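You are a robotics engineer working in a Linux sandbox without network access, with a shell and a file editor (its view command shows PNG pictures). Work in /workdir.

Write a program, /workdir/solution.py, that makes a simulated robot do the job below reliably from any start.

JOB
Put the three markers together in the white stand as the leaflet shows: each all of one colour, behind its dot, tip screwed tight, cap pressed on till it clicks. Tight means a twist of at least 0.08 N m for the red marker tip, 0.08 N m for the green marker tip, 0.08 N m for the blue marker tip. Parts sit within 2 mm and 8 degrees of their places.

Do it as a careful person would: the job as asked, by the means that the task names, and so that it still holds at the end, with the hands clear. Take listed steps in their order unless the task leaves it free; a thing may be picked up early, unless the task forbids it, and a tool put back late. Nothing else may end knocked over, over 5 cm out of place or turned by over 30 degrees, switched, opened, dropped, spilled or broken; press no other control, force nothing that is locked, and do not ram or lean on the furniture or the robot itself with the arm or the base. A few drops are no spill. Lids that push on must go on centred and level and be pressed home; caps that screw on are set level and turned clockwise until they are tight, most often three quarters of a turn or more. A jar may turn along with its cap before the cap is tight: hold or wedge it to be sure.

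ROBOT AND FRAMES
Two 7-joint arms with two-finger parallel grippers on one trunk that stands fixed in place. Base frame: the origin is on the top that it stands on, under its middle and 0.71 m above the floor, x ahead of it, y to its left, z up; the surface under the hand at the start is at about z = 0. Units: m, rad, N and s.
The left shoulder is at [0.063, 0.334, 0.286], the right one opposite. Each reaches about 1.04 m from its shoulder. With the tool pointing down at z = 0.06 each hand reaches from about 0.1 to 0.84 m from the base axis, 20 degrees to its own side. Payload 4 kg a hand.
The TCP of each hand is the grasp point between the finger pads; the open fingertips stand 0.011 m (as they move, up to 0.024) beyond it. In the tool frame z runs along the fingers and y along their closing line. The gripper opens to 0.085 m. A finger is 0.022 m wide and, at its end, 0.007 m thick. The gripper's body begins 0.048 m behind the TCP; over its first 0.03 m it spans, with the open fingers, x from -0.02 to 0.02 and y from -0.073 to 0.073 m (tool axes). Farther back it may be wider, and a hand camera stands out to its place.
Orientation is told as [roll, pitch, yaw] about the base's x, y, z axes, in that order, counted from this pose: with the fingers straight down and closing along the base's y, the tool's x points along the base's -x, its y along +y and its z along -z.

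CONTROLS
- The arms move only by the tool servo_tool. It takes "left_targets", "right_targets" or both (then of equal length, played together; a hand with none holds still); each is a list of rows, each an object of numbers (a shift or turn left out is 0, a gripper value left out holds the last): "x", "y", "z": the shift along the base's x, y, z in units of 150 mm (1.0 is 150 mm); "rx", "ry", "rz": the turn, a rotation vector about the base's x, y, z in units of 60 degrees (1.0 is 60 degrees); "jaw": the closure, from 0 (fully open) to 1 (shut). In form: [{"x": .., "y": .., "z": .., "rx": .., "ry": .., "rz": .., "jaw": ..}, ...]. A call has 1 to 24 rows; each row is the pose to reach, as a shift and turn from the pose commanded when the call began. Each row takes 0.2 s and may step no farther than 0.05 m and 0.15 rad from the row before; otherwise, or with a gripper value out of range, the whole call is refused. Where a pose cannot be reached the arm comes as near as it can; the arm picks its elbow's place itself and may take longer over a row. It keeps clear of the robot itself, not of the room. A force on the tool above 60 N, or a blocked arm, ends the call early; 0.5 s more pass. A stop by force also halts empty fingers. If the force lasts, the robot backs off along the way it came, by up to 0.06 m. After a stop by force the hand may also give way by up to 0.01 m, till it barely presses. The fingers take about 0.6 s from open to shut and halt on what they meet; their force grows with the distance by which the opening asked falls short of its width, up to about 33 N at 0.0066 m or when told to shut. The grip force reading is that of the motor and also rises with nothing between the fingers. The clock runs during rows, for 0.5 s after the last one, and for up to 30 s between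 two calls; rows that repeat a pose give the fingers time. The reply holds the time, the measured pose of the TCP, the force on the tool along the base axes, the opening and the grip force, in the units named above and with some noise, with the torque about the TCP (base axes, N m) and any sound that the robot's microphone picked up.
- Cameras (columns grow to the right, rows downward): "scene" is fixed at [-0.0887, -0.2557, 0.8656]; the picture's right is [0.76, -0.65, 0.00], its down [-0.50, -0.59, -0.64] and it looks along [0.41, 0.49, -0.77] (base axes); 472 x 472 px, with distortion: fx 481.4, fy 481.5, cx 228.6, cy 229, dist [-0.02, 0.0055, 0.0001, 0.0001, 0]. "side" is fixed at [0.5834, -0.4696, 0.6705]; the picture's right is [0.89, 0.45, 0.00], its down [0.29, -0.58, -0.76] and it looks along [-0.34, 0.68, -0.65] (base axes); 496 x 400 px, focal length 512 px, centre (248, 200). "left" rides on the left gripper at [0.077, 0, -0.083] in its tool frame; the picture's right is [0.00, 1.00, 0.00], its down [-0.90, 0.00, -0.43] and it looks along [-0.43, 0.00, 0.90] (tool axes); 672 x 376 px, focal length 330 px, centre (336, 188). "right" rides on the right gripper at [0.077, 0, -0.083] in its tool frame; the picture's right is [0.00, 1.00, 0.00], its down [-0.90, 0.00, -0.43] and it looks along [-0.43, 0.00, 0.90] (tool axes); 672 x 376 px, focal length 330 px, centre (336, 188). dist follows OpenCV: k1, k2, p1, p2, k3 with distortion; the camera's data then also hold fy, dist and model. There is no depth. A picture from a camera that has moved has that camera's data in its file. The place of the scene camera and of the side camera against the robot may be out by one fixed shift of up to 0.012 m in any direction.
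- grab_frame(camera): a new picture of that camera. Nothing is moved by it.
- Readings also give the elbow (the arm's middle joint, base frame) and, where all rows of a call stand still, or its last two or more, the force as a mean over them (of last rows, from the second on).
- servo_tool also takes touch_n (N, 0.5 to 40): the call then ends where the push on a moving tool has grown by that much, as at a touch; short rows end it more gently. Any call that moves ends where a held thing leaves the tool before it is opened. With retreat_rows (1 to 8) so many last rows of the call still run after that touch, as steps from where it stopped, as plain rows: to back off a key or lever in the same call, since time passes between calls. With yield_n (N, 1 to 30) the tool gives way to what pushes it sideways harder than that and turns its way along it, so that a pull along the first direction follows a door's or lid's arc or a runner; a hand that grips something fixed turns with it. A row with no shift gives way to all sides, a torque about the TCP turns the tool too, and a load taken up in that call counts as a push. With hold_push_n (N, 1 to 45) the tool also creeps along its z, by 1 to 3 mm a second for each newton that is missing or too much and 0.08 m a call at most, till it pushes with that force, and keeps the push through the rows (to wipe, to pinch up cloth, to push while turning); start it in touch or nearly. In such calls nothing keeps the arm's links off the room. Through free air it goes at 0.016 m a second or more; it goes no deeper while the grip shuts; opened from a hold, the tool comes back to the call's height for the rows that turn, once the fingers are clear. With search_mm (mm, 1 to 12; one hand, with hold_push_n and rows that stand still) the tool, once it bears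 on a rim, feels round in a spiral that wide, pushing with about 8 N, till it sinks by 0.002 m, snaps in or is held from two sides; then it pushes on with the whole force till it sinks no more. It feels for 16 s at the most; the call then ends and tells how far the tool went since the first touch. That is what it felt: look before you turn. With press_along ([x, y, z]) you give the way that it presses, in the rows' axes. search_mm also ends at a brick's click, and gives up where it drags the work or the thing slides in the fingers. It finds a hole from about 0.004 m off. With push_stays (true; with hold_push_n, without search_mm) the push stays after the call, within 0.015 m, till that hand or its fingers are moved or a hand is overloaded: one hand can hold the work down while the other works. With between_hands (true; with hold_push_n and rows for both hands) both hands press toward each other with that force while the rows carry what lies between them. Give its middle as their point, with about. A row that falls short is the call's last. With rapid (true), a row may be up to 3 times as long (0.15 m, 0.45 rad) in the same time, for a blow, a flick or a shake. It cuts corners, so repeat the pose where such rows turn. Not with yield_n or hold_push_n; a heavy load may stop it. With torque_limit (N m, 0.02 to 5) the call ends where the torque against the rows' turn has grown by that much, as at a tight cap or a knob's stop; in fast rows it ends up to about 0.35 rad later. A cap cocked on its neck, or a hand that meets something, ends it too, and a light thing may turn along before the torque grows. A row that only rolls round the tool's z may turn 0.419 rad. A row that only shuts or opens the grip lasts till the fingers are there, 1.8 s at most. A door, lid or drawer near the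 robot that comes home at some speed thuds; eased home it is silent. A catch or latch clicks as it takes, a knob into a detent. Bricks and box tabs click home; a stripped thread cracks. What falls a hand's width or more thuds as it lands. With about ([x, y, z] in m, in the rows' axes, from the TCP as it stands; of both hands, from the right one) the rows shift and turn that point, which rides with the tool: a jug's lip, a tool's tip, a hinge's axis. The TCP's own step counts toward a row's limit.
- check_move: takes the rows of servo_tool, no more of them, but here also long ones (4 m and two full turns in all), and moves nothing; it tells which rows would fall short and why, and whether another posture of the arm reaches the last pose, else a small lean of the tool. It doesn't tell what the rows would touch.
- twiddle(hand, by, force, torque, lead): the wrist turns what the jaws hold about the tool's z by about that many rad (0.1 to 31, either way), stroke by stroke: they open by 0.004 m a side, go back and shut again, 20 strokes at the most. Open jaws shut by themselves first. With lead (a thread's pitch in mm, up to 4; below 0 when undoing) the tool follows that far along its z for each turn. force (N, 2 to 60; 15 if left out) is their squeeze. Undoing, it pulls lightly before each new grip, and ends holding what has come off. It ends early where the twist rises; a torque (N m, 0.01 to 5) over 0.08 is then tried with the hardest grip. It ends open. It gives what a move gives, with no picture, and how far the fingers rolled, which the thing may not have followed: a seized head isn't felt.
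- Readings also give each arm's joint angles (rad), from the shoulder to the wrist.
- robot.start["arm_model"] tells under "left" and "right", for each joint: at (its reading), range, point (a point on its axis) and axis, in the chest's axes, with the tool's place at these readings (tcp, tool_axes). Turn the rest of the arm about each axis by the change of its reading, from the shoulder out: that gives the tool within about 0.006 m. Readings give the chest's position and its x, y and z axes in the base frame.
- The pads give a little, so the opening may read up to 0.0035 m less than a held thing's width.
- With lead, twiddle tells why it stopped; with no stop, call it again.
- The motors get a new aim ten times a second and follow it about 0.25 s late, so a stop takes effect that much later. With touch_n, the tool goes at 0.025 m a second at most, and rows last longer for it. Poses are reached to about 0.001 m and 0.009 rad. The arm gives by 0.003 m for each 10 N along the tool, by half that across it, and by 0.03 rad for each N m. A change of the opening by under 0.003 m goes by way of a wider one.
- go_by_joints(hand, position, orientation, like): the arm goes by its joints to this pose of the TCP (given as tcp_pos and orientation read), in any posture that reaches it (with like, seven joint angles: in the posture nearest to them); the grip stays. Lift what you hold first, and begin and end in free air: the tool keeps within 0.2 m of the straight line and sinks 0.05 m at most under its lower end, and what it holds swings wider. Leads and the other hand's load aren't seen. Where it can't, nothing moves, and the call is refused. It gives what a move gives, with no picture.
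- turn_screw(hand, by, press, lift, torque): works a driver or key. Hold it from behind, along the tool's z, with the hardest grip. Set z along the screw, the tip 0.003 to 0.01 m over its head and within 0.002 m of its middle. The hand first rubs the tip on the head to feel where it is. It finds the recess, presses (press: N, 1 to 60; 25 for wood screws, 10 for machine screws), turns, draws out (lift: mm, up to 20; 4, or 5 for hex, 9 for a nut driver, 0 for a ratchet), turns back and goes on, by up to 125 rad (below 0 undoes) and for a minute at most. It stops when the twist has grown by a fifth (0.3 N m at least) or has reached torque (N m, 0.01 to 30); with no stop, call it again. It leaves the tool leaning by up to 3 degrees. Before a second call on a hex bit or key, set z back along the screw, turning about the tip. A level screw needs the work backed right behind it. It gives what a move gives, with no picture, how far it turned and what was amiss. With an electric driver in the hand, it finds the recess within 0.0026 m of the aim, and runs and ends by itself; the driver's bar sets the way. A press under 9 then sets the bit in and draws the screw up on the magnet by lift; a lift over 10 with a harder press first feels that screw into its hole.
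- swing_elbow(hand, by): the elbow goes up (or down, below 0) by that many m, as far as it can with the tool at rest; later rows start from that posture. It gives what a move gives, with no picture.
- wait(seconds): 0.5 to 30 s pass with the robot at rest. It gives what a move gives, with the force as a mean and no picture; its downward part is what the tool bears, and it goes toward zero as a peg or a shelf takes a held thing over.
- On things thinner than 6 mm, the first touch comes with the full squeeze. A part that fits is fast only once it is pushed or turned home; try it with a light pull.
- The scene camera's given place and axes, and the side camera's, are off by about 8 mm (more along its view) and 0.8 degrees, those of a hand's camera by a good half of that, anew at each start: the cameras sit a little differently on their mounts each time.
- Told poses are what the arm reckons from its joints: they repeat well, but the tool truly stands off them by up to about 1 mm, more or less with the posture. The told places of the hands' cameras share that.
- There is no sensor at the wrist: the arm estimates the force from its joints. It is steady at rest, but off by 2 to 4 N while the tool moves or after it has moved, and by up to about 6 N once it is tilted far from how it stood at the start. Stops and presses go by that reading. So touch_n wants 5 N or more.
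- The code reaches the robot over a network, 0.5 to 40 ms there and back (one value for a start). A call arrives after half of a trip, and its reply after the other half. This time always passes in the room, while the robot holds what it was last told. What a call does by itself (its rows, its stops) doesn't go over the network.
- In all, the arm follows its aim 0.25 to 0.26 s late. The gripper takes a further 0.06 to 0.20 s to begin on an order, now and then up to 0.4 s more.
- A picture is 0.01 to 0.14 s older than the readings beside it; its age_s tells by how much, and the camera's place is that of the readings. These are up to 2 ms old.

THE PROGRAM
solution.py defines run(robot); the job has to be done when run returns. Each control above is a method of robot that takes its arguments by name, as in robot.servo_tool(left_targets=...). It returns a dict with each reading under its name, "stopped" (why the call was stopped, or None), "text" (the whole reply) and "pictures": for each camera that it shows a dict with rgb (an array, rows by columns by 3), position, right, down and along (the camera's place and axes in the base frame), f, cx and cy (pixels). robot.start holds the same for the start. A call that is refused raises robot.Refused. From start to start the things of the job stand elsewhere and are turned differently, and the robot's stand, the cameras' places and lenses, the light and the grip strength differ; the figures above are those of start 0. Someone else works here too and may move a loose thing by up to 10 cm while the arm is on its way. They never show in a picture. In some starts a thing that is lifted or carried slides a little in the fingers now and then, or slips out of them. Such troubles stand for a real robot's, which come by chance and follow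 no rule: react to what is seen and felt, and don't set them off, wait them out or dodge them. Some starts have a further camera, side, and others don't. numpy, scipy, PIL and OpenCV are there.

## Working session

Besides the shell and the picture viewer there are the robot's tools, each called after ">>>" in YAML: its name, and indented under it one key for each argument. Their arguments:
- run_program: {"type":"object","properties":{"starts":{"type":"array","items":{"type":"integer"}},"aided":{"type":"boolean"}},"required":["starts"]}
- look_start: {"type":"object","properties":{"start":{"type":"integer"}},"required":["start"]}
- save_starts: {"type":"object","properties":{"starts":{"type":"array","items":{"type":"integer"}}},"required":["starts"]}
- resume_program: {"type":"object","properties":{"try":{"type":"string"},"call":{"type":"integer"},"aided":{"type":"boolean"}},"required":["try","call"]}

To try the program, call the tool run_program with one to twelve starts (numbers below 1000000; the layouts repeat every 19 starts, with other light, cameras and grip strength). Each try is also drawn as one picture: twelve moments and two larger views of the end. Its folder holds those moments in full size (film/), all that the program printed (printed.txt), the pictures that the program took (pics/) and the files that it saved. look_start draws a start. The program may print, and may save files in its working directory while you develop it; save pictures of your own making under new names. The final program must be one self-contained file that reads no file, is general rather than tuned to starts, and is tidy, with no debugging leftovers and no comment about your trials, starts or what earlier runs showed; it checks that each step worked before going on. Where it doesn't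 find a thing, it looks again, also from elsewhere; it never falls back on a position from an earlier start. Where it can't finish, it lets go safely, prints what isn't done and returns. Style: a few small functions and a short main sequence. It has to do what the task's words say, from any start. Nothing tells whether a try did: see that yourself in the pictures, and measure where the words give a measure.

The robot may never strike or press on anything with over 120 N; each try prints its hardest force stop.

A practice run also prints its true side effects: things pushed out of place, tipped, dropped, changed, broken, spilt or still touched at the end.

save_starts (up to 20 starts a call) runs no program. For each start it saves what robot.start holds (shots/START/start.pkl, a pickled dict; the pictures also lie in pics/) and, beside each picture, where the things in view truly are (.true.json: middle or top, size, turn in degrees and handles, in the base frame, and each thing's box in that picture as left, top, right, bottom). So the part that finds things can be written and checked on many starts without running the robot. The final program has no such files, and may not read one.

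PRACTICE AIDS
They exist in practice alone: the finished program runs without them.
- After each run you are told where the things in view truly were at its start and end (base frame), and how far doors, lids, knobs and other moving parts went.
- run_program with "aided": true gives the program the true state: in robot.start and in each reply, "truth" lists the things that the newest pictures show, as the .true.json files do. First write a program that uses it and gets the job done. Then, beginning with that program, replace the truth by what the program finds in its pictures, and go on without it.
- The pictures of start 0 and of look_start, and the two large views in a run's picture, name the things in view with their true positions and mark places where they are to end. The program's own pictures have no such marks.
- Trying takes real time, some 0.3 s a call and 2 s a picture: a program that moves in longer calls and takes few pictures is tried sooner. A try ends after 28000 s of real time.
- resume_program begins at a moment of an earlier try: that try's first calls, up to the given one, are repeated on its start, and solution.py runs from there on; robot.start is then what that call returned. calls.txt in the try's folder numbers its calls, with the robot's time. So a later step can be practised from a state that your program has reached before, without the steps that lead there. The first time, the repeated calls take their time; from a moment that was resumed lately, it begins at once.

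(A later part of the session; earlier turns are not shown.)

```bash
cd /workdir; cat src/a_geom.py src/b_shapes.py src/c_view.py
```

```text
"""Puts three poster markers together in their stand: barrels, cartridges, tips, caps.

Both hand cameras calibrate themselves on the stand. Parts are found by fitting their shapes to
the pictures, and are looked at again before each grasp, in the hand and after each step.
"""
import itertools
from dataclasses import dataclass

import cv2
import numpy as np
from scipy.optimize import least_squares
from scipy.spatial.transform import Rotation

MM = 0.001
DEG = np.pi / 180
UP = np.array([0.0, 0.0, 1.0])
COLOURS = ("red", "green", "blue")


class Trouble(Exception):
    """A step did not go as it should."""


# ---------------------------------------------------------------- poses (4 x 4 matrices)

def frame(position=(0, 0, 0), turn=(0, 0, 0)):
    pose = np.eye(4)
    pose[:3, :3] = cv2.Rodrigues(np.array(turn, float))[0]
    pose[:3, 3] = position
    return pose


def inverse(pose):
    return np.linalg.inv(pose)


def placed(pose, points):
    """The points as they lie in a pose, or in each of a stack of poses."""
    shift = pose[:3, 3] if pose.ndim == 2 else pose[..., None, :3, 3]
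    return np.asarray(points) @ np.swapaxes(pose[..., :3, :3], -1, -2) + shift


def shifted(pose, shift):
    return frame(shift) @ pose


def raised(pose, height):
    return shifted(pose, UP * max(0.0, height - pose[2, 3]))


def turn_of(pose):
    return Rotation.from_matrix(pose[:3, :3]).as_rotvec()


def length(vector):
    return np.linalg.norm(vector, axis=-1)


def unit(vector):
    return vector / np.maximum(length(vector), 1e-12)[..., None]


def wrapped(angle):
    return (angle + np.pi) % (2 * np.pi) - np.pi


def turn_between(a, b):
    """The shortest turn that takes the direction a to the direction b."""
    normal = np.cross(a, b)
    if length(normal) < 1e-9 and np.dot(a, b) < 0:
        return np.array([np.pi, 0, 0])
    return unit(normal) * np.arctan2(length(normal), np.dot(a, b))


def tilt_of(pose):
    return np.arccos(np.clip(pose[2, 2], -1, 1))


def straightened(pose, pivot=0.0):
    """The pose set upright, about a point that far up its z."""
    point = placed(pose, UP * pivot)
    return frame(point, turn_between(pose[:3, 2], UP)) @ frame(-point) @ pose


def spun(angles):
    return np.array([frame(turn=UP * angle) for angle in angles])


FINGERS_DOWN = frame(turn=(0, np.pi, 0))


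def tool_pose(position, yaw=0.0, lean=(0, 0, 0)):
    return frame(position, lean) @ frame(turn=UP * yaw) @ FINGERS_DOWN


def tool_yaw(tool):
    return np.arctan2(-tool[..., 1, 0] - tool[..., 0, 1], tool[..., 1, 1] - tool[..., 0, 0])


def tool_lean(tool):
    return turn_between(-UP, tool[:3, 2])


# ---------------------------------------------------------------- shapes, as convex pieces

OWN, WHITE, BLACK = "own", "white", "black"
PAINTS = COLOURS + (WHITE, BLACK)
STAND_TOP = 0.042
BOARD_TOP = 0.016
SOCKET_SIDE = {"red": 0.058, "green": 0.0, "blue": -0.058}
DOT_TO_SOCKET = 0.0245
RADIUS = {"barrel": 0.013, "cartridge": 0.008, "tip": 0.013, "cap": 0.013}
SEAT_HEIGHT = {"barrel": 0.024, "cartridge": 0.044, "tip": 0.112, "cap": 0.128}
SUNK_TO = {"barrel": STAND_TOP, "cartridge": 0.121, "tip": -1.0, "cap": -1.0}
STEPS = tuple(SEAT_HEIGHT)


def ring(height, radius, angles=np.arange(24) * 15 * DEG):
    return np.c_[radius * np.cos(angles), radius * np.sin(angles), np.full(len(angles), height)] * MM


def square(height, half):
    corner = np.arctan2(half - 1.4, half)
    return ring(height, half / np.cos(corner), np.add.outer(np.arange(4) * np.pi / 2, (-corner, corner)).ravel())


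def box(x, y, z):
    return np.array(list(itertools.product(x, y, z)), float)


def piece(paint, *rings, facing=None):
    return paint, np.vstack(rings), facing


def label_strip(first):
    edges = np.array([first, first + 28.25]) * DEG
    return piece(WHITE, ring(25.7, 12.9, edges), ring(82, 12.9, edges), facing=unit(ring(0, 1, edges).sum(0)))


# A part's z runs up from its bottom; a barrel's label and the stand's dots are toward their -x.
SHAPES = {
    "barrel": [piece(OWN, square(0, 11.2), square(2, 12.6), square(18.6, 12.6)),
               piece(OWN, ring(18.6, 12.9), ring(88, 12.9)),
               piece(OWN, ring(88, 10), ring(97.3, 10)),
               *(label_strip(113.5 + 28.25 * k) for k in range(4))],
    "cartridge": [piece(WHITE, ring(0, 7.4), ring(0.8, 7.95), ring(6.1, 7.95)),
                  piece(OWN, ring(6.1, 7.75), ring(81.9, 7.75)),
                  piece(WHITE, ring(81.9, 7.95), ring(87.2, 7.95), ring(88, 7.4))],
    "tip": [piece(OWN, ring(0, 12.3), ring(0.8, 12.8), ring(15.3, 12.8), ring(16, 12.3)),
            piece(OWN, ring(16, 11.2), ring(25, 11.2), ring(37.7, 5.2)),
            piece(OWN, ring(37.7, 3.8), ring(44.7, 3.8), ring(47.4, 2.8), ring(48.6, 1))],
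    "cap": [piece(OWN, ring(0, 12.9), ring(36.7, 12.9)),
            piece(BLACK, ring(36.7, 12.5), ring(39.8, 12.5), ring(42, 10.4))],
    "stand": [piece(WHITE, box((-0.0365, 0.0235), (-0.088, 0.088), (-0.026, 0))),
              *(piece(colour, ring(0, 6.7) + (-DOT_TO_SOCKET, y, 0), facing=UP) for colour, y in SOCKET_SIDE.items())],
}


@dataclass(eq=False)
class Thing:
    kind: str
    colour: str = ""
    pose: np.ndarray = None
    sunk_to: float = -1.0
    lost: bool = False
    done: bool = False
    tries: int = 0

    def __str__(self):
        return f"{self.colour} {self.kind}".strip()

    @property
    def size(self):
        return max(points[:, 2].max() for _, points, _ in SHAPES[self.kind])

    @property
    def middle(self):
        return placed(self.pose, UP * self.size / 2)

    def at(self, pose, sunk_to=-1.0):
        return Thing(self.kind, self.colour, pose, sunk_to)


def fingertips(opening):
    """How far the fingers reach beyond the TCP."""
    return np.sqrt(0.0575 ** 2 - (opening / 2 - 0.0055) ** 2) - 0.033


def finger_boxes(opening):
    """The moving parts of the gripper in the tool's frame."""
    half, end = opening / 2, fingertips(opening)
    return [box((-wide, wide), (side * (half + inner), side * (half + outer)), (end - back, end - front))
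            for side in (-1, 1)
            for wide, inner, outer, front, back in ((0.011, 0, 0.008, 0, 0.02), (0.011, 0, 0.013, 0.02, 0.04),
                                                    (0.014, 0.002, 0.031, 0.038, 0.058),
                                                    (0.02, -0.002, 0.016, 0.05, 0.09))]



def box_skin(corners, spacing):
    """Points all over the faces of a box."""
    low, high = corners.min(0), corners.max(0)
    points = box(*(np.linspace(a, b, int((b - a) / spacing) + 2) for a, b in zip(low, high)))
    return points[(np.isclose(points, low) | np.isclose(points, high)).any(1)]


def hand_skin(opening):
    """Points all over the hand and its wrist, in the tool's frame."""
    fingers = [box_skin(corners, 0.006 if number % 4 < 2 else 0.012) for number, corners in enumerate(finger_boxes(opening))]
    fittings = [box((-0.02, 0.02), (-0.068, 0.068), (-0.09, -0.05)), box((0.04, 0.097), (-0.02, 0.02), (-0.11, -0.066)),
                box((-0.06, -0.04), (-0.02, 0.02), (-0.115, -0.08)), box((0.04, 0.087), (-0.045, 0.045), (-0.18, -0.14))]
    wrist = [ring(-back, 40 if back < 120 else 50, np.arange(18) * 20 * DEG) for back in range(65, 370, 25)]
    return np.vstack(fingers + [box_skin(corners, 0.014) for corners in fittings] + wrist)

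# ---------------------------------------------------------------- pictures

def ramp(value, low, high):
    return np.clip((value - low) / (high - low), 0, 1)


def balanced(rgb):
    """The picture scaled so that the grey table comes out at about 1 in each channel."""
    image = rgb.astype(np.float32)
    samples = cv2.blur(image, (5, 5))[::4, ::4].reshape(-1, 3)
    top, level = samples.max(1), samples.mean(1)
    grey = (samples.min(1) > 0.7 * top) & (level > np.median(level)) & (top < 245)
    return image / np.median(samples[grey] if grey.sum() > 100 else level[:, None], axis=0)


def paint_masks(image):
    r, g, b = cv2.split(cv2.GaussianBlur(image, (0, 0), 0.8))
    top, least = np.maximum.reduce([r, g, b]), np.minimum.reduce([r, g, b])
    tints = np.minimum([r - g, g - (r + b) / 2, b - 1.5 * g + r / 2], [r - 2 * g + b, g - b, 2 * b - 1.6 * r])
    plain = ramp((top - least) / (top + 0.15), 0.38, 0.24)
    return [*ramp(tints / (top + 0.08), 0.07, 0.22), plain * ramp(top, 0.35, 0.6), plain * ramp(top, 0.8, 0.55)]


class View:
    """A picture from a hand's camera."""

    def __init__(self, hand, picture):
        self.hand, self.tool, self.opening = hand, hand.pose, hand.width
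        axes = np.transpose([picture["right"], picture["down"], picture["along"]])
        self.told = frame(picture["position"], Rotation.from_matrix(axes).as_rotvec())
        self.focal, self.centre = picture["f"], np.array([picture["cx"], picture["cy"]]) - 0.5
        self.image = balanced(picture["rgb"])
        self.masks = paint_masks(self.image)
        self.size = np.array(self.image.shape[1::-1])
        self.mount(hand.mount_error)

    def mount(self, error):
        self.pose = self.told @ error
        self.eye, self.from_base = self.pose[:3, 3], inverse(self.pose)
        self.open_air = np.ones(self.image.shape[:2], np.uint8)
        for corners in finger_boxes(self.opening):
            cv2.fillConvexPoly(self.open_air, cv2.convexHull(self.pixels(placed(self.tool, corners)).astype(np.int32)), 0)

    def pixels(self, points):
        seen = placed(self.from_base, points)
        return seen[..., :2] / np.maximum(seen[..., 2:], 0.01) * self.focal + self.centre

    def on_level(self, pixels, height):
        rays = np.c_[(pixels - self.centre) / self.focal, np.ones(len(pixels))] @ self.pose[:3, :3].T
        return self.eye + rays * ((height - self.eye[2]) / np.minimum(rays[:, 2], -0.05))[:, None]


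def looked_up(image, pixels, outside=0):
    """The image's values at the nearest pixels."""
    u, v = np.rint(pixels[..., 0]).astype(int), np.rint(pixels[..., 1]).astype(int)
    inside = (u >= 0) & (u < image.shape[1]) & (v >= 0) & (v < image.shape[0])
    return np.where(inside, image[v * inside, u * inside], outside)


def sampled(image, pixels):
    return cv2.remap(image, pixels.astype(np.float32), None, cv2.INTER_LINEAR, borderMode=cv2.BORDER_REPLICATE)


# ---------------------------------------------------------------- the stand, and calibration on its dots

def dot_places(stand_pose):
    return placed(stand_pose, [(-DOT_TO_SOCKET, y, 0) for y in SOCKET_SIDE.values()])


def round_spots(view, mask):
    """The pixels of the dot-sized spots of a colour that have white around them."""
    count, labels, stats, middles = cv2.connectedComponentsWithStats((mask > 0.9).astype(np.uint8))
    spots, rim = [], ring(0, 9.5)
    for area, middle, place in zip(stats[1:, 4], middles[1:], view.on_level(middles[1:], STAND_TOP)):
        expected = cv2.contourArea(view.pixels(place + ring(0, 6.7)).astype(np.float32))
        if 0.6 < area / (expected + 1) < 1.7 and looked_up(view.masks[3], view.pixels(place + rim)).mean() > 0.6:
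            spots.append(middle)
    return spots


def find_dots(view):
    """The pixels of the stand's three dots, or None."""
    for pixels in itertools.product(*(round_spots(view, mask) for mask in view.masks[:3])):
        red, green, blue = view.on_level(np.array(pixels), STAND_TOP)
        if length(red + blue - 2 * green) < 6 * MM and abs(length(red - blue) - 0.116) < 0.012:
            return np.array(pixels)
    return None


def stand_pose_from(view, pixels):
    red, green, blue = view.on_level(pixels, STAND_TOP)
    yaw = np.arctan2(*(red - blue)[1::-1]) - np.pi / 2
    return frame(green, UP * yaw) @ frame((DOT_TO_SOCKET, 0, 0))


def calibrate(views):
    """The error of the camera's mount and the stand's pose, or None if the views disagree."""
    sightings = [(view, dots) for view in views if (dots := find_dots(view)) is not None]
    if len(sightings) < 4:
        return None
    first = stand_pose_from(*sightings[-1])

    def misses(x):
        dots = dot_places(first @ frame(x[6:9], UP * x[9]))
        seen = [placed(inverse(view.told @ frame(x[:3], x[3:6])), dots) for view, _ in sightings]
        errors = [at[:, :2] / at[:, 2:] * view.focal + view.centre - pixels for at, (view, pixels) in zip(seen, sightings)]
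        return np.r_[np.ravel(errors), x[:3] / 0.03, x[8] / 0.002]

    best = least_squares(misses, np.zeros(10), loss="soft_l1", f_scale=0.5, x_scale=0.01)
    if np.percentile(np.abs(best.fun), 90) > 1.2:
        return None
    return frame(best.x[:3], best.x[3:6]), first @ frame(best.x[6:9], UP * best.x[9])
```

```bash
cd /workdir; cat src/d_fit.py src/e_search.py src/f_map.py
```

```text
# ---------------------------------------------------------------- fitting shapes to pictures

def outlines(view, thing):
    """For each piece that may show: distance, paint, and its outline as points and as pixels."""
    found = []
    for paint, points, facing in SHAPES[thing.kind]:
        points = placed(thing.pose, points)
        to_eye = view.eye - points.mean(0)
        if facing is not None and np.dot(thing.pose[:3, :3] @ facing, to_eye) <= 0:
            continue
        if np.dot(to_eye, view.pose[:3, 2]) > -0.04 or points[:, 2].max() < thing.sunk_to + MM:
            continue
        points[:, 2] = np.maximum(points[:, 2], thing.sunk_to)
        pixels = view.pixels(points)
        hull = cv2.convexHull(pixels.astype(np.float32), returnPoints=False)[:, 0]
        distance = length(to_eye) - 0.02 * (facing is not None) + (thing.kind == "stand") * (1 + (facing is None))
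        found.append((distance, PAINTS.index(thing.colour if paint == OWN else paint), points[hull], pixels[hull],
                      thing.sunk_to))
    return found


def drawn(view, pieces):
    """A picture of which piece shows where, counted from 1."""
    picture = np.zeros(view.open_air.shape, np.uint8)
    for number in np.argsort([-piece[0] for piece in pieces]):
        cv2.fillConvexPoly(picture, np.rint(pieces[number][3] * 16).astype(np.int32), int(number) + 1, shift=4)
    return picture


def visible_edges(view, own, others):
    """Points on the outlines where the paint changes: 3D points, pixels, outward normals, paints."""
    picture = drawn(view, own + others)
    paint_of = np.array([-1] + [piece[1] for piece in own + others])
    found = [np.zeros((0, 8))]
    for number, (_, paint, points, pixels, sunk_to) in enumerate(own):
        sides = np.roll(pixels, -1, 0) - pixels
        along = np.r_[0, np.cumsum(length(sides))]
        at = np.interp(np.arange(1, along[-1], max(2.5, along[-1] / 120)), along, np.arange(len(along)))
        side, share = at.astype(int), at[:, None] % 1
        points = points[side] * (1 - share) + np.roll(points, -1, 0)[side] * share
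        pixels, normals = view.pixels(points), unit(sides[side] @ [[0, -1], [1, 0]])
        across = pixels + np.array([-1.5, 1.6, 3])[:, None, None] * normals
        showing = looked_up(picture, across)
        good = (showing[0] == number + 1) & (paint_of[showing[1:]] != paint).all(0)
        good &= looked_up(view.open_air, across).all(0) & (points[:, 2] > sunk_to + MM)
        found.append(np.c_[points, pixels, normals, np.full(len(at), paint)][good])
    return np.vstack(found)


def edge_offsets(view, edges, reach):
    """How far outward each edge truly lies, in pixels, and how clearly it shows."""
    steps = np.arange(-reach - 3, reach + 4)
    lines = edges[:, None, 3:5] + steps[:, None] * edges[:, None, 5:7]
    colours = sampled(view.image, lines)
    mask = sum((edges[:, 7:] == paint) * sampled(view.masks[paint], lines) for paint in np.unique(edges[:, 7]).astype(int))
    inner, outer = slice(1, -5), slice(5, -1)
    change = np.sqrt(colours[:, 4:-2]) - np.sqrt(colours[:, 2:-4])
    clarity = np.clip(1.5 * (mask[:, inner] - mask[:, outer]), 0, 1) * np.tanh(length(change) / 0.15)
    best = np.argmax(clarity * length(change) * np.exp(-0.5 * (steps[3:-3] / reach) ** 2), axis=1)
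    rows = np.arange(len(edges))
    near = colours[rows[:, None], best[:, None] + np.arange(7)]
    slopes = np.einsum("nkc,nc->nk", np.diff(near, axis=1), near[:, 5] - near[:, 1])
    slopes = np.maximum(slopes - 0.3 * slopes.max(1, keepdims=True), 1e-9)
    return best - reach + slopes @ np.arange(-2.5, 3) / slopes.sum(1), clarity[rows, best]


def fit(views, things, doubt, others=(), axes=np.eye(3), reaches=(8, 5, 3, 2, 2)):
    """Moves the things as one till their outlines lie on the pictures' edges.

    doubt: how far they may be off, along and about the axes, in mm and degrees.
    """
    doubt = np.array(doubt) * np.repeat([MM, DEG], 3)
    backdrops = [[piece for other in others for piece in outlines(view, other)] for view in views]
    total = np.zeros(6)
    for reach in reaches:
        middle, equations = things[0].middle, [np.zeros((0, 8))]
        for view, backdrop in zip(views, backdrops):
            edges = visible_edges(view, [piece for thing in things for piece in outlines(view, thing)], backdrop)
            if len(edges):
                points, normals = edges[:, :3], edges[:, 5:7]
                seen = placed(view.from_base, points)
                pull = np.c_[normals, -(normals * seen[:, :2]).sum(1) / seen[:, 2]] * view.focal / seen[:, 2:]
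                pull = pull @ view.pose[:3, :3].T
                equations.append(np.c_[pull @ axes, np.cross(points - middle, pull) @ axes,
                                       np.transpose(edge_offsets(view, edges, reach))])
        equations, step = np.vstack(equations), np.zeros(6)
        slopes, offsets, clarity = equations[:, :6] * doubt, equations[:, 6], equations[:, 7]
        for scale in (reach, reach / 2, reach / 3, reach / 3):
            weighted = slopes.T * clarity / (1 + ((offsets - slopes @ step) / scale) ** 2) ** 2
            step = np.linalg.solve(weighted @ slopes + np.eye(6), weighted @ offsets - total)
        total, step = total + step, step * doubt
        motion = frame(middle + axes @ step[:3], axes @ step[3:]) @ frame(-middle)
        for thing in things:
            thing.pose = motion @ thing.pose


def likeness(views, thing, others=()):
    """How well the pictures bear a thing out (0 to 1), and how many points of its outline show."""
    edge_hits, area_hits = [[]], [[]]
    for view in views:
        own, backdrop = outlines(view, thing), [piece for other in others for piece in outlines(view, other)]
        edges = visible_edges(view, own, backdrop)
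        edges = edges[edges[:, 7] < len(COLOURS)]
        if len(edges):
            offsets, clarity = edge_offsets(view, edges, 3)
            edge_hits.append(ramp(clarity, 0.05, 0.3) * ramp(np.abs(offsets), 2.0, 1.0))
            picture = drawn(view, own + backdrop) * view.open_air
            area_hits += [view.masks[piece[1]][picture == number + 1] for number, piece in enumerate(own)]
    edge_hits, area_hits = np.concatenate(edge_hits), np.concatenate(area_hits)
    return (edge_hits.mean() * area_hits.mean() if len(edge_hits) else 0.0), len(edge_hits)



# ---------------------------------------------------------------- finding the parts

CONVINCING = 0.45


def is_upright(pose):
    return tilt_of(pose) < 25 * DEG


def resting_ways(part, level):
    """The part in each way that it can rest at the origin on a surface, or in a recess of it."""
    ways = [part.at(frame(UP * level))]
    if part.kind == "cap":
        ways.append(part.at(frame(UP * (level + part.size), (np.pi, 0, 0))))
    if part.kind in ("barrel", "cartridge") and level > 0:
        depth = 0.018 if level == STAND_TOP else 0.011 if part.kind == "cartridge" else 0.006
        ways.append(part.at(frame(UP * (level - depth)), level))
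    for heading in np.arange(0, 360, 15) * DEG:
        ways.append(part.at(lying_pose(part, UP * level, heading)))
    return ways


def lying_pose(part, spot, heading):
    return frame(spot + UP * RADIUS[part.kind], UP * heading) @ frame(turn=(0, np.pi / 2, 0)) @ frame(-UP * part.size / 2)


def skin_of(part):
    """Points just under the coloured sides of a part, and the ways that they face."""
    profile = np.array([(point[2], length(point[:2])) for paint, points, _ in SHAPES[part.kind] if paint == OWN for point in points])
    heights = np.linspace(profile[0, 0] + 0.004, profile[-1, 0] - 0.004, 8)
    outward = np.array([ring(0, 1, (np.arange(4) * 90 + 30 * k) * DEG) / MM for k in range(8)])
    radii = np.minimum(np.interp(heights, *profile.T), RADIUS[part.kind]) - 0.002
    points = placed(part.pose, outward * radii[:, None, None] + UP * heights[:, None, None])
    return points[points[..., 2] > part.sunk_to], outward[points[..., 2] > part.sunk_to] @ part.pose[:3, :3].T


def unexplained(view, colour, others):
    """Where a colour shows that no other thing accounts for; NaN where the fingers hide the view."""
    pieces = [piece for other in others for piece in outlines(view, other)]
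    same = np.array([0] + [piece[1] == PAINTS.index(colour) for piece in pieces], np.uint8)[drawn(view, pieces)]
    mask = np.where(cv2.dilate(same, np.ones((5, 5))), 0.2, view.masks[PAINTS.index(colour)])
    return np.where(view.open_air, mask, np.nan)


def guesses(views, part, others, stand):
    """The likeliest poses of a part, by how much of its skin shows its colour."""
    masks = [unexplained(view, part.colour, others) for view in views]

    def coloured_share(points, outward):
        hits = weights = 0
        for view, mask in zip(views, masks):
            values = looked_up(mask, view.pixels(points), np.nan)
            weight = np.maximum((unit(view.eye - points) * outward).sum(-1), 0) * np.isfinite(values)
            hits, weights = hits + (weight * np.nan_to_num(values)).sum(-1), weights + weight.sum(-1)
        return hits / (weights + 0.03 * points.shape[1])

    table = np.mgrid[0.06:0.70:0.004, -0.56:0.56:0.004, 0:1].reshape(3, -1).T
    on_stand = (np.abs(placed(inverse(stand.pose), table)[:, :2]) < (0.036, 0.09)).all(1)
    ways, ranking = [], []
    for level, grid in ((0, table), (BOARD_TOP, table), (STAND_TOP, table[on_stand])):
        promise = np.max([coloured_share(grid[:, None] + UP * (level + up), UP) for up in (0.01, 0.024)], axis=0)
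        grid, promise = grid[np.argsort(-promise)], -np.sort(-promise)
        for way in resting_ways(part, level):
            spots = grid[promise > 0.15][:3000] if abs(way.pose[2, 2]) > 0.5 else grid[promise > 0.5][:500]
            points, outward = skin_of(way)
            ranking.append(np.c_[coloured_share(spots[:, None] + points, outward), spots,
                                 np.tile([len(ways), *way.pose[:3, 2]], (len(spots), 1))])
            ways.append(way)
    ranking = np.vstack(ranking)
    while len(ranking) and ranking[:, 0].max() > 0.35:
        best = ranking[ranking[:, 0].argmax()]
        way = ways[int(best[4])]
        yield part.at(shifted(way.pose, best[1:4]), way.sunk_to)
        ranking = ranking[(length(ranking[:, 1:4] - best[1:4]) > 0.02) | (ranking[:, 5:] @ best[5:] < 0.7)]


def turn_label(views, barrel, others, step=90):
    """Turns a barrel about its axis to where its foot and label suit the pictures best."""
    turned = [barrel.at(barrel.pose @ spin, barrel.sunk_to) for spin in spun(np.arange(0, 360, step) * DEG)]
    scores = [likeness(views, trial, others)[0] for trial in turned]
    barrel.pose = turned[int(np.argmax(scores + 0.02 * (np.arange(len(turned)) == 0)))].pose


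def settle(views, part, others, doubt=(10, 10, 2, 3, 3, 20)):
    """Fits a roughly placed part, and tells how well the pictures bear it out."""
    fit(views, [part], doubt, others, reaches=(9, 6, 4, 3))
    if part.kind == "barrel":
        turn_label(views, part, others, 15 if is_upright(part.pose) else 90)
    fit(views, [part], doubt, others, reaches=(4, 3, 2))
    score, points = likeness(views, part, others)
    return score * min(1, points / 60)


def search(views, part, others, stand, least):
    """Sets the part's pose if at least two pictures show it."""
    best, best_score = None, least
    for guess in itertools.islice(guesses(views, part, others, stand), 10):
        score = settle(views, guess, others)
        if score > best_score and sum(likeness([view], guess, others)[0] > 0.3 for view in views) >= 2:
            best, best_score = guess, score
        if best_score > 0.72:
            break
    if best:
        part.pose, part.sunk_to, part.lost = best.pose, best.sunk_to, False


# ---------------------------------------------------------------- a map of what stands on the table

CELL = 0.002
MAP_ORIGIN = np.array([-0.1, -0.66])
MAP_SHAPE = (460, 660)
MAP_POINTS = np.dstack([*(np.indices(MAP_SHAPE) + 0.5) * CELL + MAP_ORIGIN[:, None, None], np.zeros(MAP_SHAPE)])


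class DepthPicture:
    """The depths that two views from side by side give."""

    def __init__(self, first, second, most=128):
        right = unit(second.eye - first.eye)
        down = unit(np.cross(first.pose[:3, 2], right))
        self.eye, self.axes = first.eye, np.transpose([right, down, np.cross(right, down)])
        self.depth_by_shift = first.focal * length(second.eye - first.eye)
        lens = np.array([[first.focal, 0, first.centre[0]], [0, first.focal, first.centre[1]], [0, 0, 1]])
        self.lens, size = lens + [[0, 0, most], [0, 0, 0], [0, 0, 0]], (first.size + (most, 0)).tolist()
        pictures, valid = [], []
        for view in (first, second):
            warp = self.lens @ self.axes.T @ view.pose[:3, :3] @ np.linalg.inv(lens)
            pictures.append(cv2.warpPerspective(np.uint8(np.sqrt(view.image / 2).clip(0, 1) * 255), warp, size))
            valid.append(cv2.erode(cv2.warpPerspective(view.open_air, warp, size), np.ones((11, 11))))
        matcher = cv2.StereoSGBM_create(0, most, 5, P1=600, P2=3600, disp12MaxDiff=1, uniquenessRatio=12,
                                        speckleWindowSize=60, speckleRange=1, mode=cv2.STEREO_SGBM_MODE_HH)
        shift = matcher.compute(*pictures) / 16
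        v, u = np.indices(shift.shape)
        self.shift = np.where((shift > 8) & (valid[0] & looked_up(valid[1], np.dstack([u - shift, v])) > 0), shift, np.nan)

    def points(self):
        v, u = np.nonzero(np.isfinite(self.shift))
        rays = np.c_[u, v, np.ones(len(u))] @ np.linalg.inv(self.lens).T @ self.axes.T
        return self.eye + rays * (self.depth_by_shift / self.shift[v, u])[:, None]

    def votes(self, points):
        """1 where this picture has a surface at a point, -1 where it sees past it."""
        seen = (points - self.eye) @ self.axes @ self.lens.T
        depth = np.maximum(seen[:, 2], 0.01)
        nearer = self.depth_by_shift / depth - looked_up(self.shift, seen[:, :2] / depth[:, None], np.nan)
        return 1 * (np.abs(nearer) < 0.5) - (nearer > 0.7)


def cells_of(points):
    return tuple(np.clip((points[..., k] - MAP_ORIGIN[k]) / CELL, 0, MAP_SHAPE[k] - 1).astype(int) for k in (0, 1))


def disc(radius):
    return cv2.getStructuringElement(cv2.MORPH_ELLIPSE, (2 * round(radius / CELL) + 1,) * 2)


def clutter_map(views, things):
    """From 0 where some view shows bare table to 1 where none does; NaN where none shows the place."""
    least = np.full(MAP_SHAPE, np.nan, np.float32)
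    for view in views:
        grey = cv2.GaussianBlur(view.image.mean(2), (0, 0), 0.7)
        contrast = cv2.morphologyEx(np.log(grey + 0.1), cv2.MORPH_GRADIENT, np.ones((3, 3)))
        busy = cv2.dilate(np.maximum(ramp(contrast, 0.08, 0.2), ramp(view.masks[3], 0.9, 0.6)), np.ones((3, 3)))
        hidden = drawn(view, [piece for thing in things for piece in outlines(view, thing)]) + 1 - view.open_air
        busy[cv2.dilate(hidden, np.ones((9, 9))) > 0] = np.nan
        least = np.fmin(least, looked_up(busy, view.pixels(MAP_POINTS + UP * 0.004), np.nan))
    return least


def footprints(things):
    heights = np.zeros(MAP_SHAPE, np.float32)
    pieces = [placed(thing.pose, points) for thing in things for _, points, _ in SHAPES[thing.kind]]
    for points in sorted(pieces, key=lambda points: points[:, 2].max()):
        cv2.fillConvexPoly(heights, cv2.convexHull(np.int32(cells_of(points)[::-1]).T.copy()), points[:, 2].max())
    return heights


def leaflet_heights(points):
    """The heights of the leaning plane that most of the tall points lie on, down to the table."""
    points = points[(points[:, 2] > 0.1) & (points[:, 0] < 0.74)][::20]
    trios = np.random.default_rng(0).choice(points, (300, 3)) if len(points) else np.zeros((1, 3, 3))
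    normals = unit(np.cross(trios[:, 1] - trios[:, 0], trios[:, 2] - trios[:, 0]))
    near = (np.abs(points @ normals.T - (trios[:, 0] * normals).sum(1)) < 0.004) & (np.abs(normals[:, 2]) > 0.2)
    points = points[near[:, near.sum(0).argmax()]]
    if len(points) < 500:
        return np.zeros(MAP_SHAPE, np.float32)
    middle = points.mean(0)
    normal = np.linalg.svd(points - middle, full_matrices=False)[2][2]
    edge = unit(np.cross(normal, UP))
    first, last = np.percentile(points @ edge, (0.1, 99.9))
    heights = (middle - MAP_POINTS) @ normal / normal[2]
    top = points[:, 2].max() + 0.01
    covered = (np.abs(MAP_POINTS @ edge - (first + last) / 2) < (last - first) / 2 + 0.004) & (heights < 2 * top)
    return np.float32(np.clip(heights, 0, top) * covered)


def height_map(depth_pictures, things):
    """The heights of the tall things on the table, other than the given ones."""
    points = np.vstack([picture.points() for picture in depth_pictures])
    points = points[points[:, 2] > 0.055]
    votes = sum(picture.votes(points) for picture in depth_pictures)
    leaflet, heights = leaflet_heights(points[votes > 0]), np.zeros(MAP_SHAPE, np.float32)
    np.maximum.at(heights, cells_of(points[votes > 1]), points[votes > 1, 2])
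    heights[heights < cv2.dilate(np.maximum(footprints(things), leaflet), disc(0.016)) * 1.25] = 0
    heights = cv2.medianBlur(heights, 3)
    _, labels, stats, _ = cv2.connectedComponentsWithStats(np.uint8(heights > 0))
    heights[stats[labels, 4] < 20] = 0
    slopes = [cv2.dilate(heights, disc(radius)) * share for radius, share in ((0, 1), (0.012, 0.7), (0.024, 0.4))]
    return np.maximum.reduce([leaflet, *slopes])
```

```bash
cd /workdir; cat src/m_hand.py src/n_scene.py src/o_look.py
```

```text
# ---------------------------------------------------------------- moving a hand

FULL_OPENING = 0.085
CLEAR_HEIGHT = 0.33
UPPER_ARM, FOREARM, WRIST_TO_TCP = 0.421, 0.314, 0.31
UNWORKABLE = 1000


class Hand:
    """One arm: its last readings, its load and its camera's calibration."""

    def __init__(self, robot, side):
        self.robot, self.side = robot, side
        self.outward = 1 if side == "left" else -1
        self.shoulder = np.array(robot.start["arm_model"][side]["point"][1]) + robot.start["chest position"]
        self.mount_error = np.eye(4)
        self.parked, self.load, self.load_in_tool = False, None, None
        self.note(robot.start)

    def note(self, reply):
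        position, angles, self.width, self.joints = (
            np.array(reply[f"{self.side}_{name}"]) for name in ("tcp_pos", "orientation", "grip_width", "joint angles"))
        self.pose = frame(position, Rotation.from_euler("xyz", angles).as_rotvec()) @ FINGERS_DOWN
        if self.load:
            self.load.pose = self.pose @ self.load_in_tool
        return reply

    def use(self, control, **options):
        """Runs one of the robot's own skills with this hand."""
        return self.note(getattr(self.robot, control)(hand=self.side, **options))

    def look(self):
        self.note(self.robot.wait(seconds=0.5))
        return View(self, self.robot.grab_frame(camera=self.side)["pictures"][self.side])

    def to_wrist(self, tool):
        return tool[..., :3, 3] - WRIST_TO_TCP * tool[..., :3, 2] - self.shoulder

    def bearing(self, tool):
        wrist = self.to_wrist(tool)
        return np.arctan2(wrist[..., 1], wrist[..., 0])

    def roll(self, tool):
        """The wrist's roll for a pose, from 0 to a full turn; it cannot pass through 0."""
        return (tool_yaw(tool) - self.bearing(tool)) % (2 * np.pi)

    def rolled_at(self, position, roll, pitch=0):
        """A pose with the wrist rolled so many degrees outward, and the fingers pitched forward."""
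        yaw = self.bearing(tool_pose(position)) + self.outward * roll * DEG
        return tool_pose(position, yaw) @ frame(turn=(0, -pitch * DEG, 0))

    def strain(self, tools):
        """A cost for each pose that grows toward the limits of the arm."""
        wrist = self.to_wrist(tools)
        span, far_span = length(wrist), length(wrist + UP * 0.14)
        along = unit(wrist)
        slant = np.arccos(np.clip((FOREARM ** 2 + span ** 2 - UPPER_ARM ** 2) / (2 * FOREARM * span), -1, 1))[..., None]
        forearm = along * np.cos(slant) - unit(UP - along * along[..., 2:]) * np.sin(slant)
        bend = np.arccos(np.clip((forearm * tools[..., :3, 2]).sum(-1), -1, 1))
        lean = np.arccos(np.clip(-tools[..., 2, 2], -1, 1))
        loads = np.array([ramp(far_span, 0.55, 0.715), ramp(span, 0.4, 0.28), ramp(bend, 85 * DEG, 112 * DEG),
                          ramp(lean, 35 * DEG, 65 * DEG),
                          ramp(np.abs(self.roll(tools) - np.pi) + 0.6 * lean, 120 * DEG, 160 * DEG)])
        return (3 * loads ** 2).sum(0) + UNWORKABLE * (loads >= 1).any(0)

    def path(self, poses, step=0.045, turn_step=0.14):
        """Short steps through the poses. Large turns go the way round that the wrist allows."""
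        steps, last = [], self.pose
        felt = np.pi - self.outward * self.joints[6]
        roll = felt + wrapped(self.roll(last) - felt)
        for pose in poses:
            yaw, lean, new_lean = tool_yaw(last), tool_lean(last), tool_lean(pose)
            swing, turn = wrapped(self.bearing(pose) - self.bearing(last)), wrapped(tool_yaw(pose) - yaw)
            if abs(turn) > 0.2 or abs(swing) > 0.2:
                turn = self.roll(pose) - roll + swing
            shift = pose[:3, 3] - last[:3, 3]
            count = int(max(length(shift) / step, np.hypot(turn, length(new_lean - lean)) / turn_step)) + 1
            count += int(count * min(abs(turn), length(new_lean - lean), 1) * length(new_lean + lean) / 8)
            steps += [tool_pose(last[:3, 3] + share * shift, yaw + share * turn, lean + share * (new_lean - lean))
                      for share in np.arange(1, count + 1) / count]
            last, roll = pose, roll + turn - swing
        return steps

    def rows(self, steps, start, opening=None):
        rows, last = [], np.zeros(3)
        for pose in steps:
            turn = turn_of(pose @ inverse(start))
            turn = min((turn, turn - 2 * np.pi * unit(turn)), key=lambda same: length(same - last))
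            values = np.r_[(pose[:3, 3] - start[:3, 3]) / 0.15, turn / (60 * DEG)]
            rows.append(dict(zip(("x", "y", "z", "rx", "ry", "rz"), values.round(6).tolist())))
            if opening is not None:
                rows[-1]["jaw"] = float(np.clip(1 - opening / FULL_OPENING, 0, 1))
            last = turn
        return {f"{self.side}_targets": rows}

    def can_follow(self, *poses):
        try:
            rows = self.rows(self.path(poses, step=0.4, turn_step=0.9), self.pose)
            return "fall short" not in self.robot.check_move(**rows)["text"]
        except self.robot.Refused:
            return False

    def move(self, pose, opening=None, step=0.045, **options):
        """Goes to a pose. Only a touch that was asked for may end the move early."""
        steps, start = np.array(self.path([pose], step)), self.pose
        for some in np.array_split(steps, len(steps) // 25 + 1):
            reply = self.note(self.robot.servo_tool(**self.rows(some, start, opening), **options))
            if "out of reach" in reply["text"] or (reply["stopped"] and "touch_n" not in options):
                raise Trouble(f"the {self.side} hand did not get there: {reply['stopped'] or 'out of reach'}")
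            if reply["stopped"]:
                break
            start = some[-1]
        return reply

    def grip(self, opening):
        self.move(self.pose, opening)

    def go_exactly(self, pose):
        """Goes to a nearby pose and takes out what the arm is left off it."""
        for _ in range(4):
            self.move(pose)
            miss, turn = pose[:3, 3] - self.pose[:3, 3], turn_of(pose @ inverse(self.pose))
            if length(miss[:2]) < 0.7 * MM and abs(miss[2]) < 1.5 * MM and length(turn) < 0.7 * DEG:
                return

    def lower(self, height, force=8):
        """Goes straight down to a height, or till it touches with that force."""
        return self.move(shifted(self.pose, UP * (height - self.pose[2, 3])), step=0.004, touch_n=force)

    def rise(self, height):
        if self.pose[2, 3] < height - 3 * MM:
            self.move(raised(self.pose, height))

    def park(self):
        if not self.parked:
            self.rise(CLEAR_HEIGHT)
            spot = tool_pose(self.shoulder * (1, 1, 0) + (0.27, 0.2 * self.outward, CLEAR_HEIGHT))
            roll = np.clip(np.pi - self.outward * self.joints[6], 1.2, 5.1)
            self.move(tool_pose(spot[:3, 3], self.bearing(spot) + roll))
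            self.parked = True


# ---------------------------------------------------------------- what is known of the table

MOST_TRIES = 9
MARGINS = ((0.0, 40), (0.002, 8), (0.005, 3), (0.010, 1), (0.018, 0.4))


class Scene:
    """The hands, the stand, the parts, and maps of what else is on the table."""

    def __init__(self, robot):
        self.hands = [Hand(robot, side) for side in ("left", "right")]
        self.stand = Thing("stand")
        self.parts = [Thing(kind, colour, lost=True) for kind in STEPS for colour in COLOURS]
        self.heights, self.clutter = np.zeros((2, *MAP_SHAPE), np.float32)

    def things(self, *left_out):
        """The things whose places are known, without the cartridges that a tip hides."""
        hidden = [marker[1] for colour in COLOURS if len(marker := self.marker(colour)) > 2]
        return [thing for thing in [self.stand] + self.parts if not thing.lost and thing not in (*left_out, *hidden)]

    def marker(self, colour):
        """The parts of a colour that are in place, from the barrel on."""
        return [part for part in self.parts if part.colour == colour and part.done]

    def assembly(self):
        return [self.stand] + [part for part in self.parts if part.done]

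    def is_due(self, part):
        return len(self.marker(part.colour)) == STEPS.index(part.kind) and part.tries < MOST_TRIES

    def seat(self, part):
        """Where a part is to end: in its socket, or on the axis of its barrel."""
        seat = straightened(self.stand.pose) @ frame((0, SOCKET_SIDE[part.colour], SEAT_HEIGHT[part.kind] - STAND_TOP))
        if part.kind != "barrel":
            barrel = self.marker(part.colour)[0]
            seat[:2, 3] = placed(barrel.pose, UP * barrel.size)[:2]
        return seat

    def obstacles(self, margin, *left_out):
        """The heights that a hand has to stay above, to keep that far from things."""
        heights = cv2.dilate(np.maximum(self.heights, footprints(self.things(*left_out))), disc(margin))
        return heights + margin * (heights > 0)

    def crowding(self, tools, skin, *left_out):
        """A cost for each pose of a hand that grows as it comes near to things."""
        limits = [(self.obstacles(margin, *left_out), weight) for margin, weight in MARGINS]
        clutter, costs = cv2.dilate(np.nan_to_num(self.clutter), disc(CELL)), [[]]
        for some in np.array_split(tools, len(tools) // 300 + 1):
            points = placed(some, skin)
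            cells, z = cells_of(points), points[..., 2]
            low = clutter[cells] * ramp(z, BOARD_TOP + 0.002, 0.005)
            cost = UNWORKABLE * (z.min(1) < 0.002) + 15 * low.max(1) + 0.3 * low.sum(1)
            for heights, weight in limits:
                count = (z < heights[cells]).sum(1)
                cost += weight * ((count > 0) + 0.01 * count)
            costs.append(cost)
        return np.concatenate(costs)

    def call(self, hand):
        """Parks the other hand, so that this one can work."""
        for other in self.hands:
            if other is not hand:
                other.park()
        hand.parked = False

    def nearest_hand(self, point):
        """The hand that reaches above a point with the most ease."""
        return min(self.hands, key=lambda hand: hand.strain(hand.rolled_at((*point[:2], 0.15), 180)) + hand.parked)


def crossing_height(scene, hand, end, opening):
    """The height at which the hand and its load pass over everything, and past its own shoulder."""
    skin = hand_skin(opening)
    if hand.load:
        skin = np.vstack([skin, *(placed(hand.load_in_tool, points) for _, points, _ in SHAPES[hand.load.kind])])
    steps = np.array([hand.pose] + hand.path([end], step=0.02, turn_step=0.2))
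    points, wrist = placed(steps, skin), hand.to_wrist(steps)
    floor = np.maximum(scene.obstacles(0.02, hand.load)[cells_of(points)], 0.115)
    over_things = (floor - points[..., 2]).max(1)
    past_shoulder = np.sqrt(np.maximum(0.3 ** 2 - length(wrist[:, :2]) ** 2, 0)) - np.abs(wrist[:, 2])
    return min((steps[:, 2, 3] + np.maximum(over_things, past_shoulder * (length(wrist) < 0.3))).max(), 0.38)


def travel(scene, hand, pose, opening=None):
    """Takes a hand up, across and down to a pose."""
    scene.call(hand)
    height = crossing_height(scene, hand, pose, max(hand.width, opening or 0))
    hand.rise(height)
    hand.move(raised(pose, height), opening)
    if pose[2, 3] < height - 3 * MM:
        hand.move(pose)


# ---------------------------------------------------------------- looking around

# Each station: x, y toward the hand's own side, z, and the forward pitch of the fingers.
STATIONS = ((0.38, 0.25, 0.33, 0), (0.2, 0.25, 0.33, 0), (0.2, 0.06, 0.33, 0), (0.38, 0.06, 0.33, 0), (0.42, 0.12, 0.38, 40))
# Each look at the stand for calibration: the wrist's roll, z and pitch.
CALIBRATION_LOOKS = ((50, 0.17, 0), (120, 0.17, -20), (190, 0.17, 0), (260, 0.15, 0))


def station_views(scene, hand, stations, sidesteps=(0.0,), roll=42):
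    scene.call(hand)
    hand.rise(CLEAR_HEIGHT)
    views = []
    for (x, y, z, pitch), sidestep in itertools.product(stations, sidesteps):
        hand.move(hand.rolled_at((x, y * hand.outward, z), roll, pitch) @ frame((0, sidestep, 0)), FULL_OPENING)
        views.append(hand.look())
    return views


def sighted_stand(views):
    """The stand's pose from the last of the views that shows its dots, or None."""
    return next((stand_pose_from(view, dots) for view in views[::-1] if (dots := find_dots(view)) is not None), None)


def calibrate_hand(scene, hand, views):
    """Finds the stand, and from it how the camera sits on the hand. Returns the views that it took."""
    for attempt in range(4):
        if attempt:
            views = station_views(scene, hand, STATIONS[:4], roll=42 + 70 * attempt)
        if (pose := sighted_stand(views)) is None:
            continue
        close = []
        hand.move(hand.rolled_at((*pose[:2, 3], 0.3), CALIBRATION_LOOKS[0][0]))
        for roll, height, pitch in CALIBRATION_LOOKS:
            hand.move(hand.rolled_at((*pose[:2, 3], height + 0.02 * attempt), roll + 10 * attempt, pitch))
            close.append(hand.look())
        if found := calibrate(views + close) or calibrate(close):
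            hand.mount_error, scene.stand.pose = found
            return close
    raise Trouble("the stand was not found")


def recognise(scene, views):
    """Searches the views for the lost parts, the clearest first."""
    for least, kind in itertools.product((0.62, CONVINCING), ("barrel", "cartridge", "cap", "tip")):
        for part in scene.parts:
            if part.lost and part.kind == kind:
                search(views, part, scene.things(), scene.stand, least)


def survey(scene):
    """Calibrates both cameras, finds the stand and the parts, and maps the table."""
    pairs, close = [], []
    for hand in scene.hands:
        views = station_views(scene, hand, STATIONS, sidesteps=(-0.022, 0.022))
        close += calibrate_hand(scene, hand, views)
        pairs += zip(views[::2], views[1::2])
    views = [view for pair in pairs for view in pair] + close
    for view in views:
        view.mount(view.hand.mount_error)
    recognise(scene, [view for view, _ in pairs if length(tool_lean(view.tool)) < 0.1] + close)
    if any(part.lost for part in scene.parts):
        search_everywhere(scene)
    scene.clutter = clutter_map(views, scene.things())
    scene.heights = height_map([DepthPicture(*pair) for pair in pairs], scene.things())
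    for middle, radius in [(np.zeros(3), 0.085)] + [(hand.shoulder, 0.052) for hand in scene.hands]:
        scene.heights[length(MAP_POINTS[..., :2] - middle[:2]) < radius] = 0.3


def views_around(scene, point, rolls=(60, 180, 300)):
    spot = np.clip(point[:2], (0.2, -0.4), (0.46, 0.4))
    hand, views = scene.nearest_hand(spot), []
    for roll in rolls if hand.outward * hand.roll(hand.pose) % (2 * np.pi) < np.pi else rolls[::-1]:
        travel(scene, hand, hand.rolled_at((*spot, 0.27), roll), None if hand.load else FULL_OPENING)
        views.append(hand.look())
    return views


def follow_stand(scene, views):
    """Fits the stand with all that is in it, and tells whether the views bear that out."""
    assembly, pose = scene.assembly(), sighted_stand(views)
    if pose is not None and length(dot_places(pose) - dot_places(scene.stand.pose)).max() > 0.004:
        motion = pose @ inverse(scene.stand.pose)
        for thing in assembly:
            thing.pose = motion @ thing.pose
    shown = [thing for thing in assembly if thing in scene.things()]
    before = scene.stand.pose
    fit(views, shown, (3, 3, 0.3, 0.1, 0.1, 2), scene.things(*assembly))
    for thing in assembly:
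        if thing not in shown:
            thing.pose = scene.stand.pose @ inverse(before) @ thing.pose
    return max(likeness(views, thing, scene.things(thing))[0] for thing in shown) > CONVINCING


def notice_changes(scene, views):
    """Marks as lost each loose part that the views should show and do not."""
    for part in scene.things(*scene.assembly(), *(hand.load for hand in scene.hands)):
        score, points = likeness(views, part, scene.things(part))
        if points > 60 and score < 0.15:
            trial = part.at(part.pose, part.sunk_to)
            part.lost = settle(views, trial, scene.things(part)) < CONVINCING
            part.pose = part.pose if part.lost else trial.pose


def seen_at_seat(scene, views, part):
    """Tells whether the views show a part at or just above its seat, and if so notes its pose."""
    trial = part.at(part.pose if part.done else scene.seat(part), SUNK_TO[part.kind])
    if part.kind == "cartridge":
        top = placed(trial.pose, ring(88, 4))
        seen = np.mean([looked_up(view.masks[PAINTS.index(WHITE)], view.pixels(top)) for view in views]) > 0.7
    else:
        seen = settle(views, trial, scene.things(part), (2, 2, 3, 2, 2, 3)) > CONVINCING
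    if seen:
        part.pose, part.sunk_to = trial.pose, trial.sunk_to
    part.lost = not seen
    return seen


def search_everywhere(scene):
    roll = np.random.uniform(40, 100)
    views = [view for hand in scene.hands for view in station_views(scene, hand, STATIONS[:4], roll=roll)]
    notice_changes(scene, views)
    recognise(scene, views)


def find_again(scene, part):
    """Looks for a lost part where it was last seen, then at its seat, then all over the table."""
    if part.pose is not None:
        views = views_around(scene, part.middle)
        notice_changes(scene, views)
        recognise(scene, views)
    if part.lost and scene.is_due(part):
        views = views_around(scene, scene.stand.pose[:3, 3], (90, 270))
        follow_stand(scene, views)
        seen_at_seat(scene, views, part)
    if part.lost:
        search_everywhere(scene)
    if part.lost:
        part.tries += MOST_TRIES // 3
        raise Trouble(f"the {part} was not found")
```

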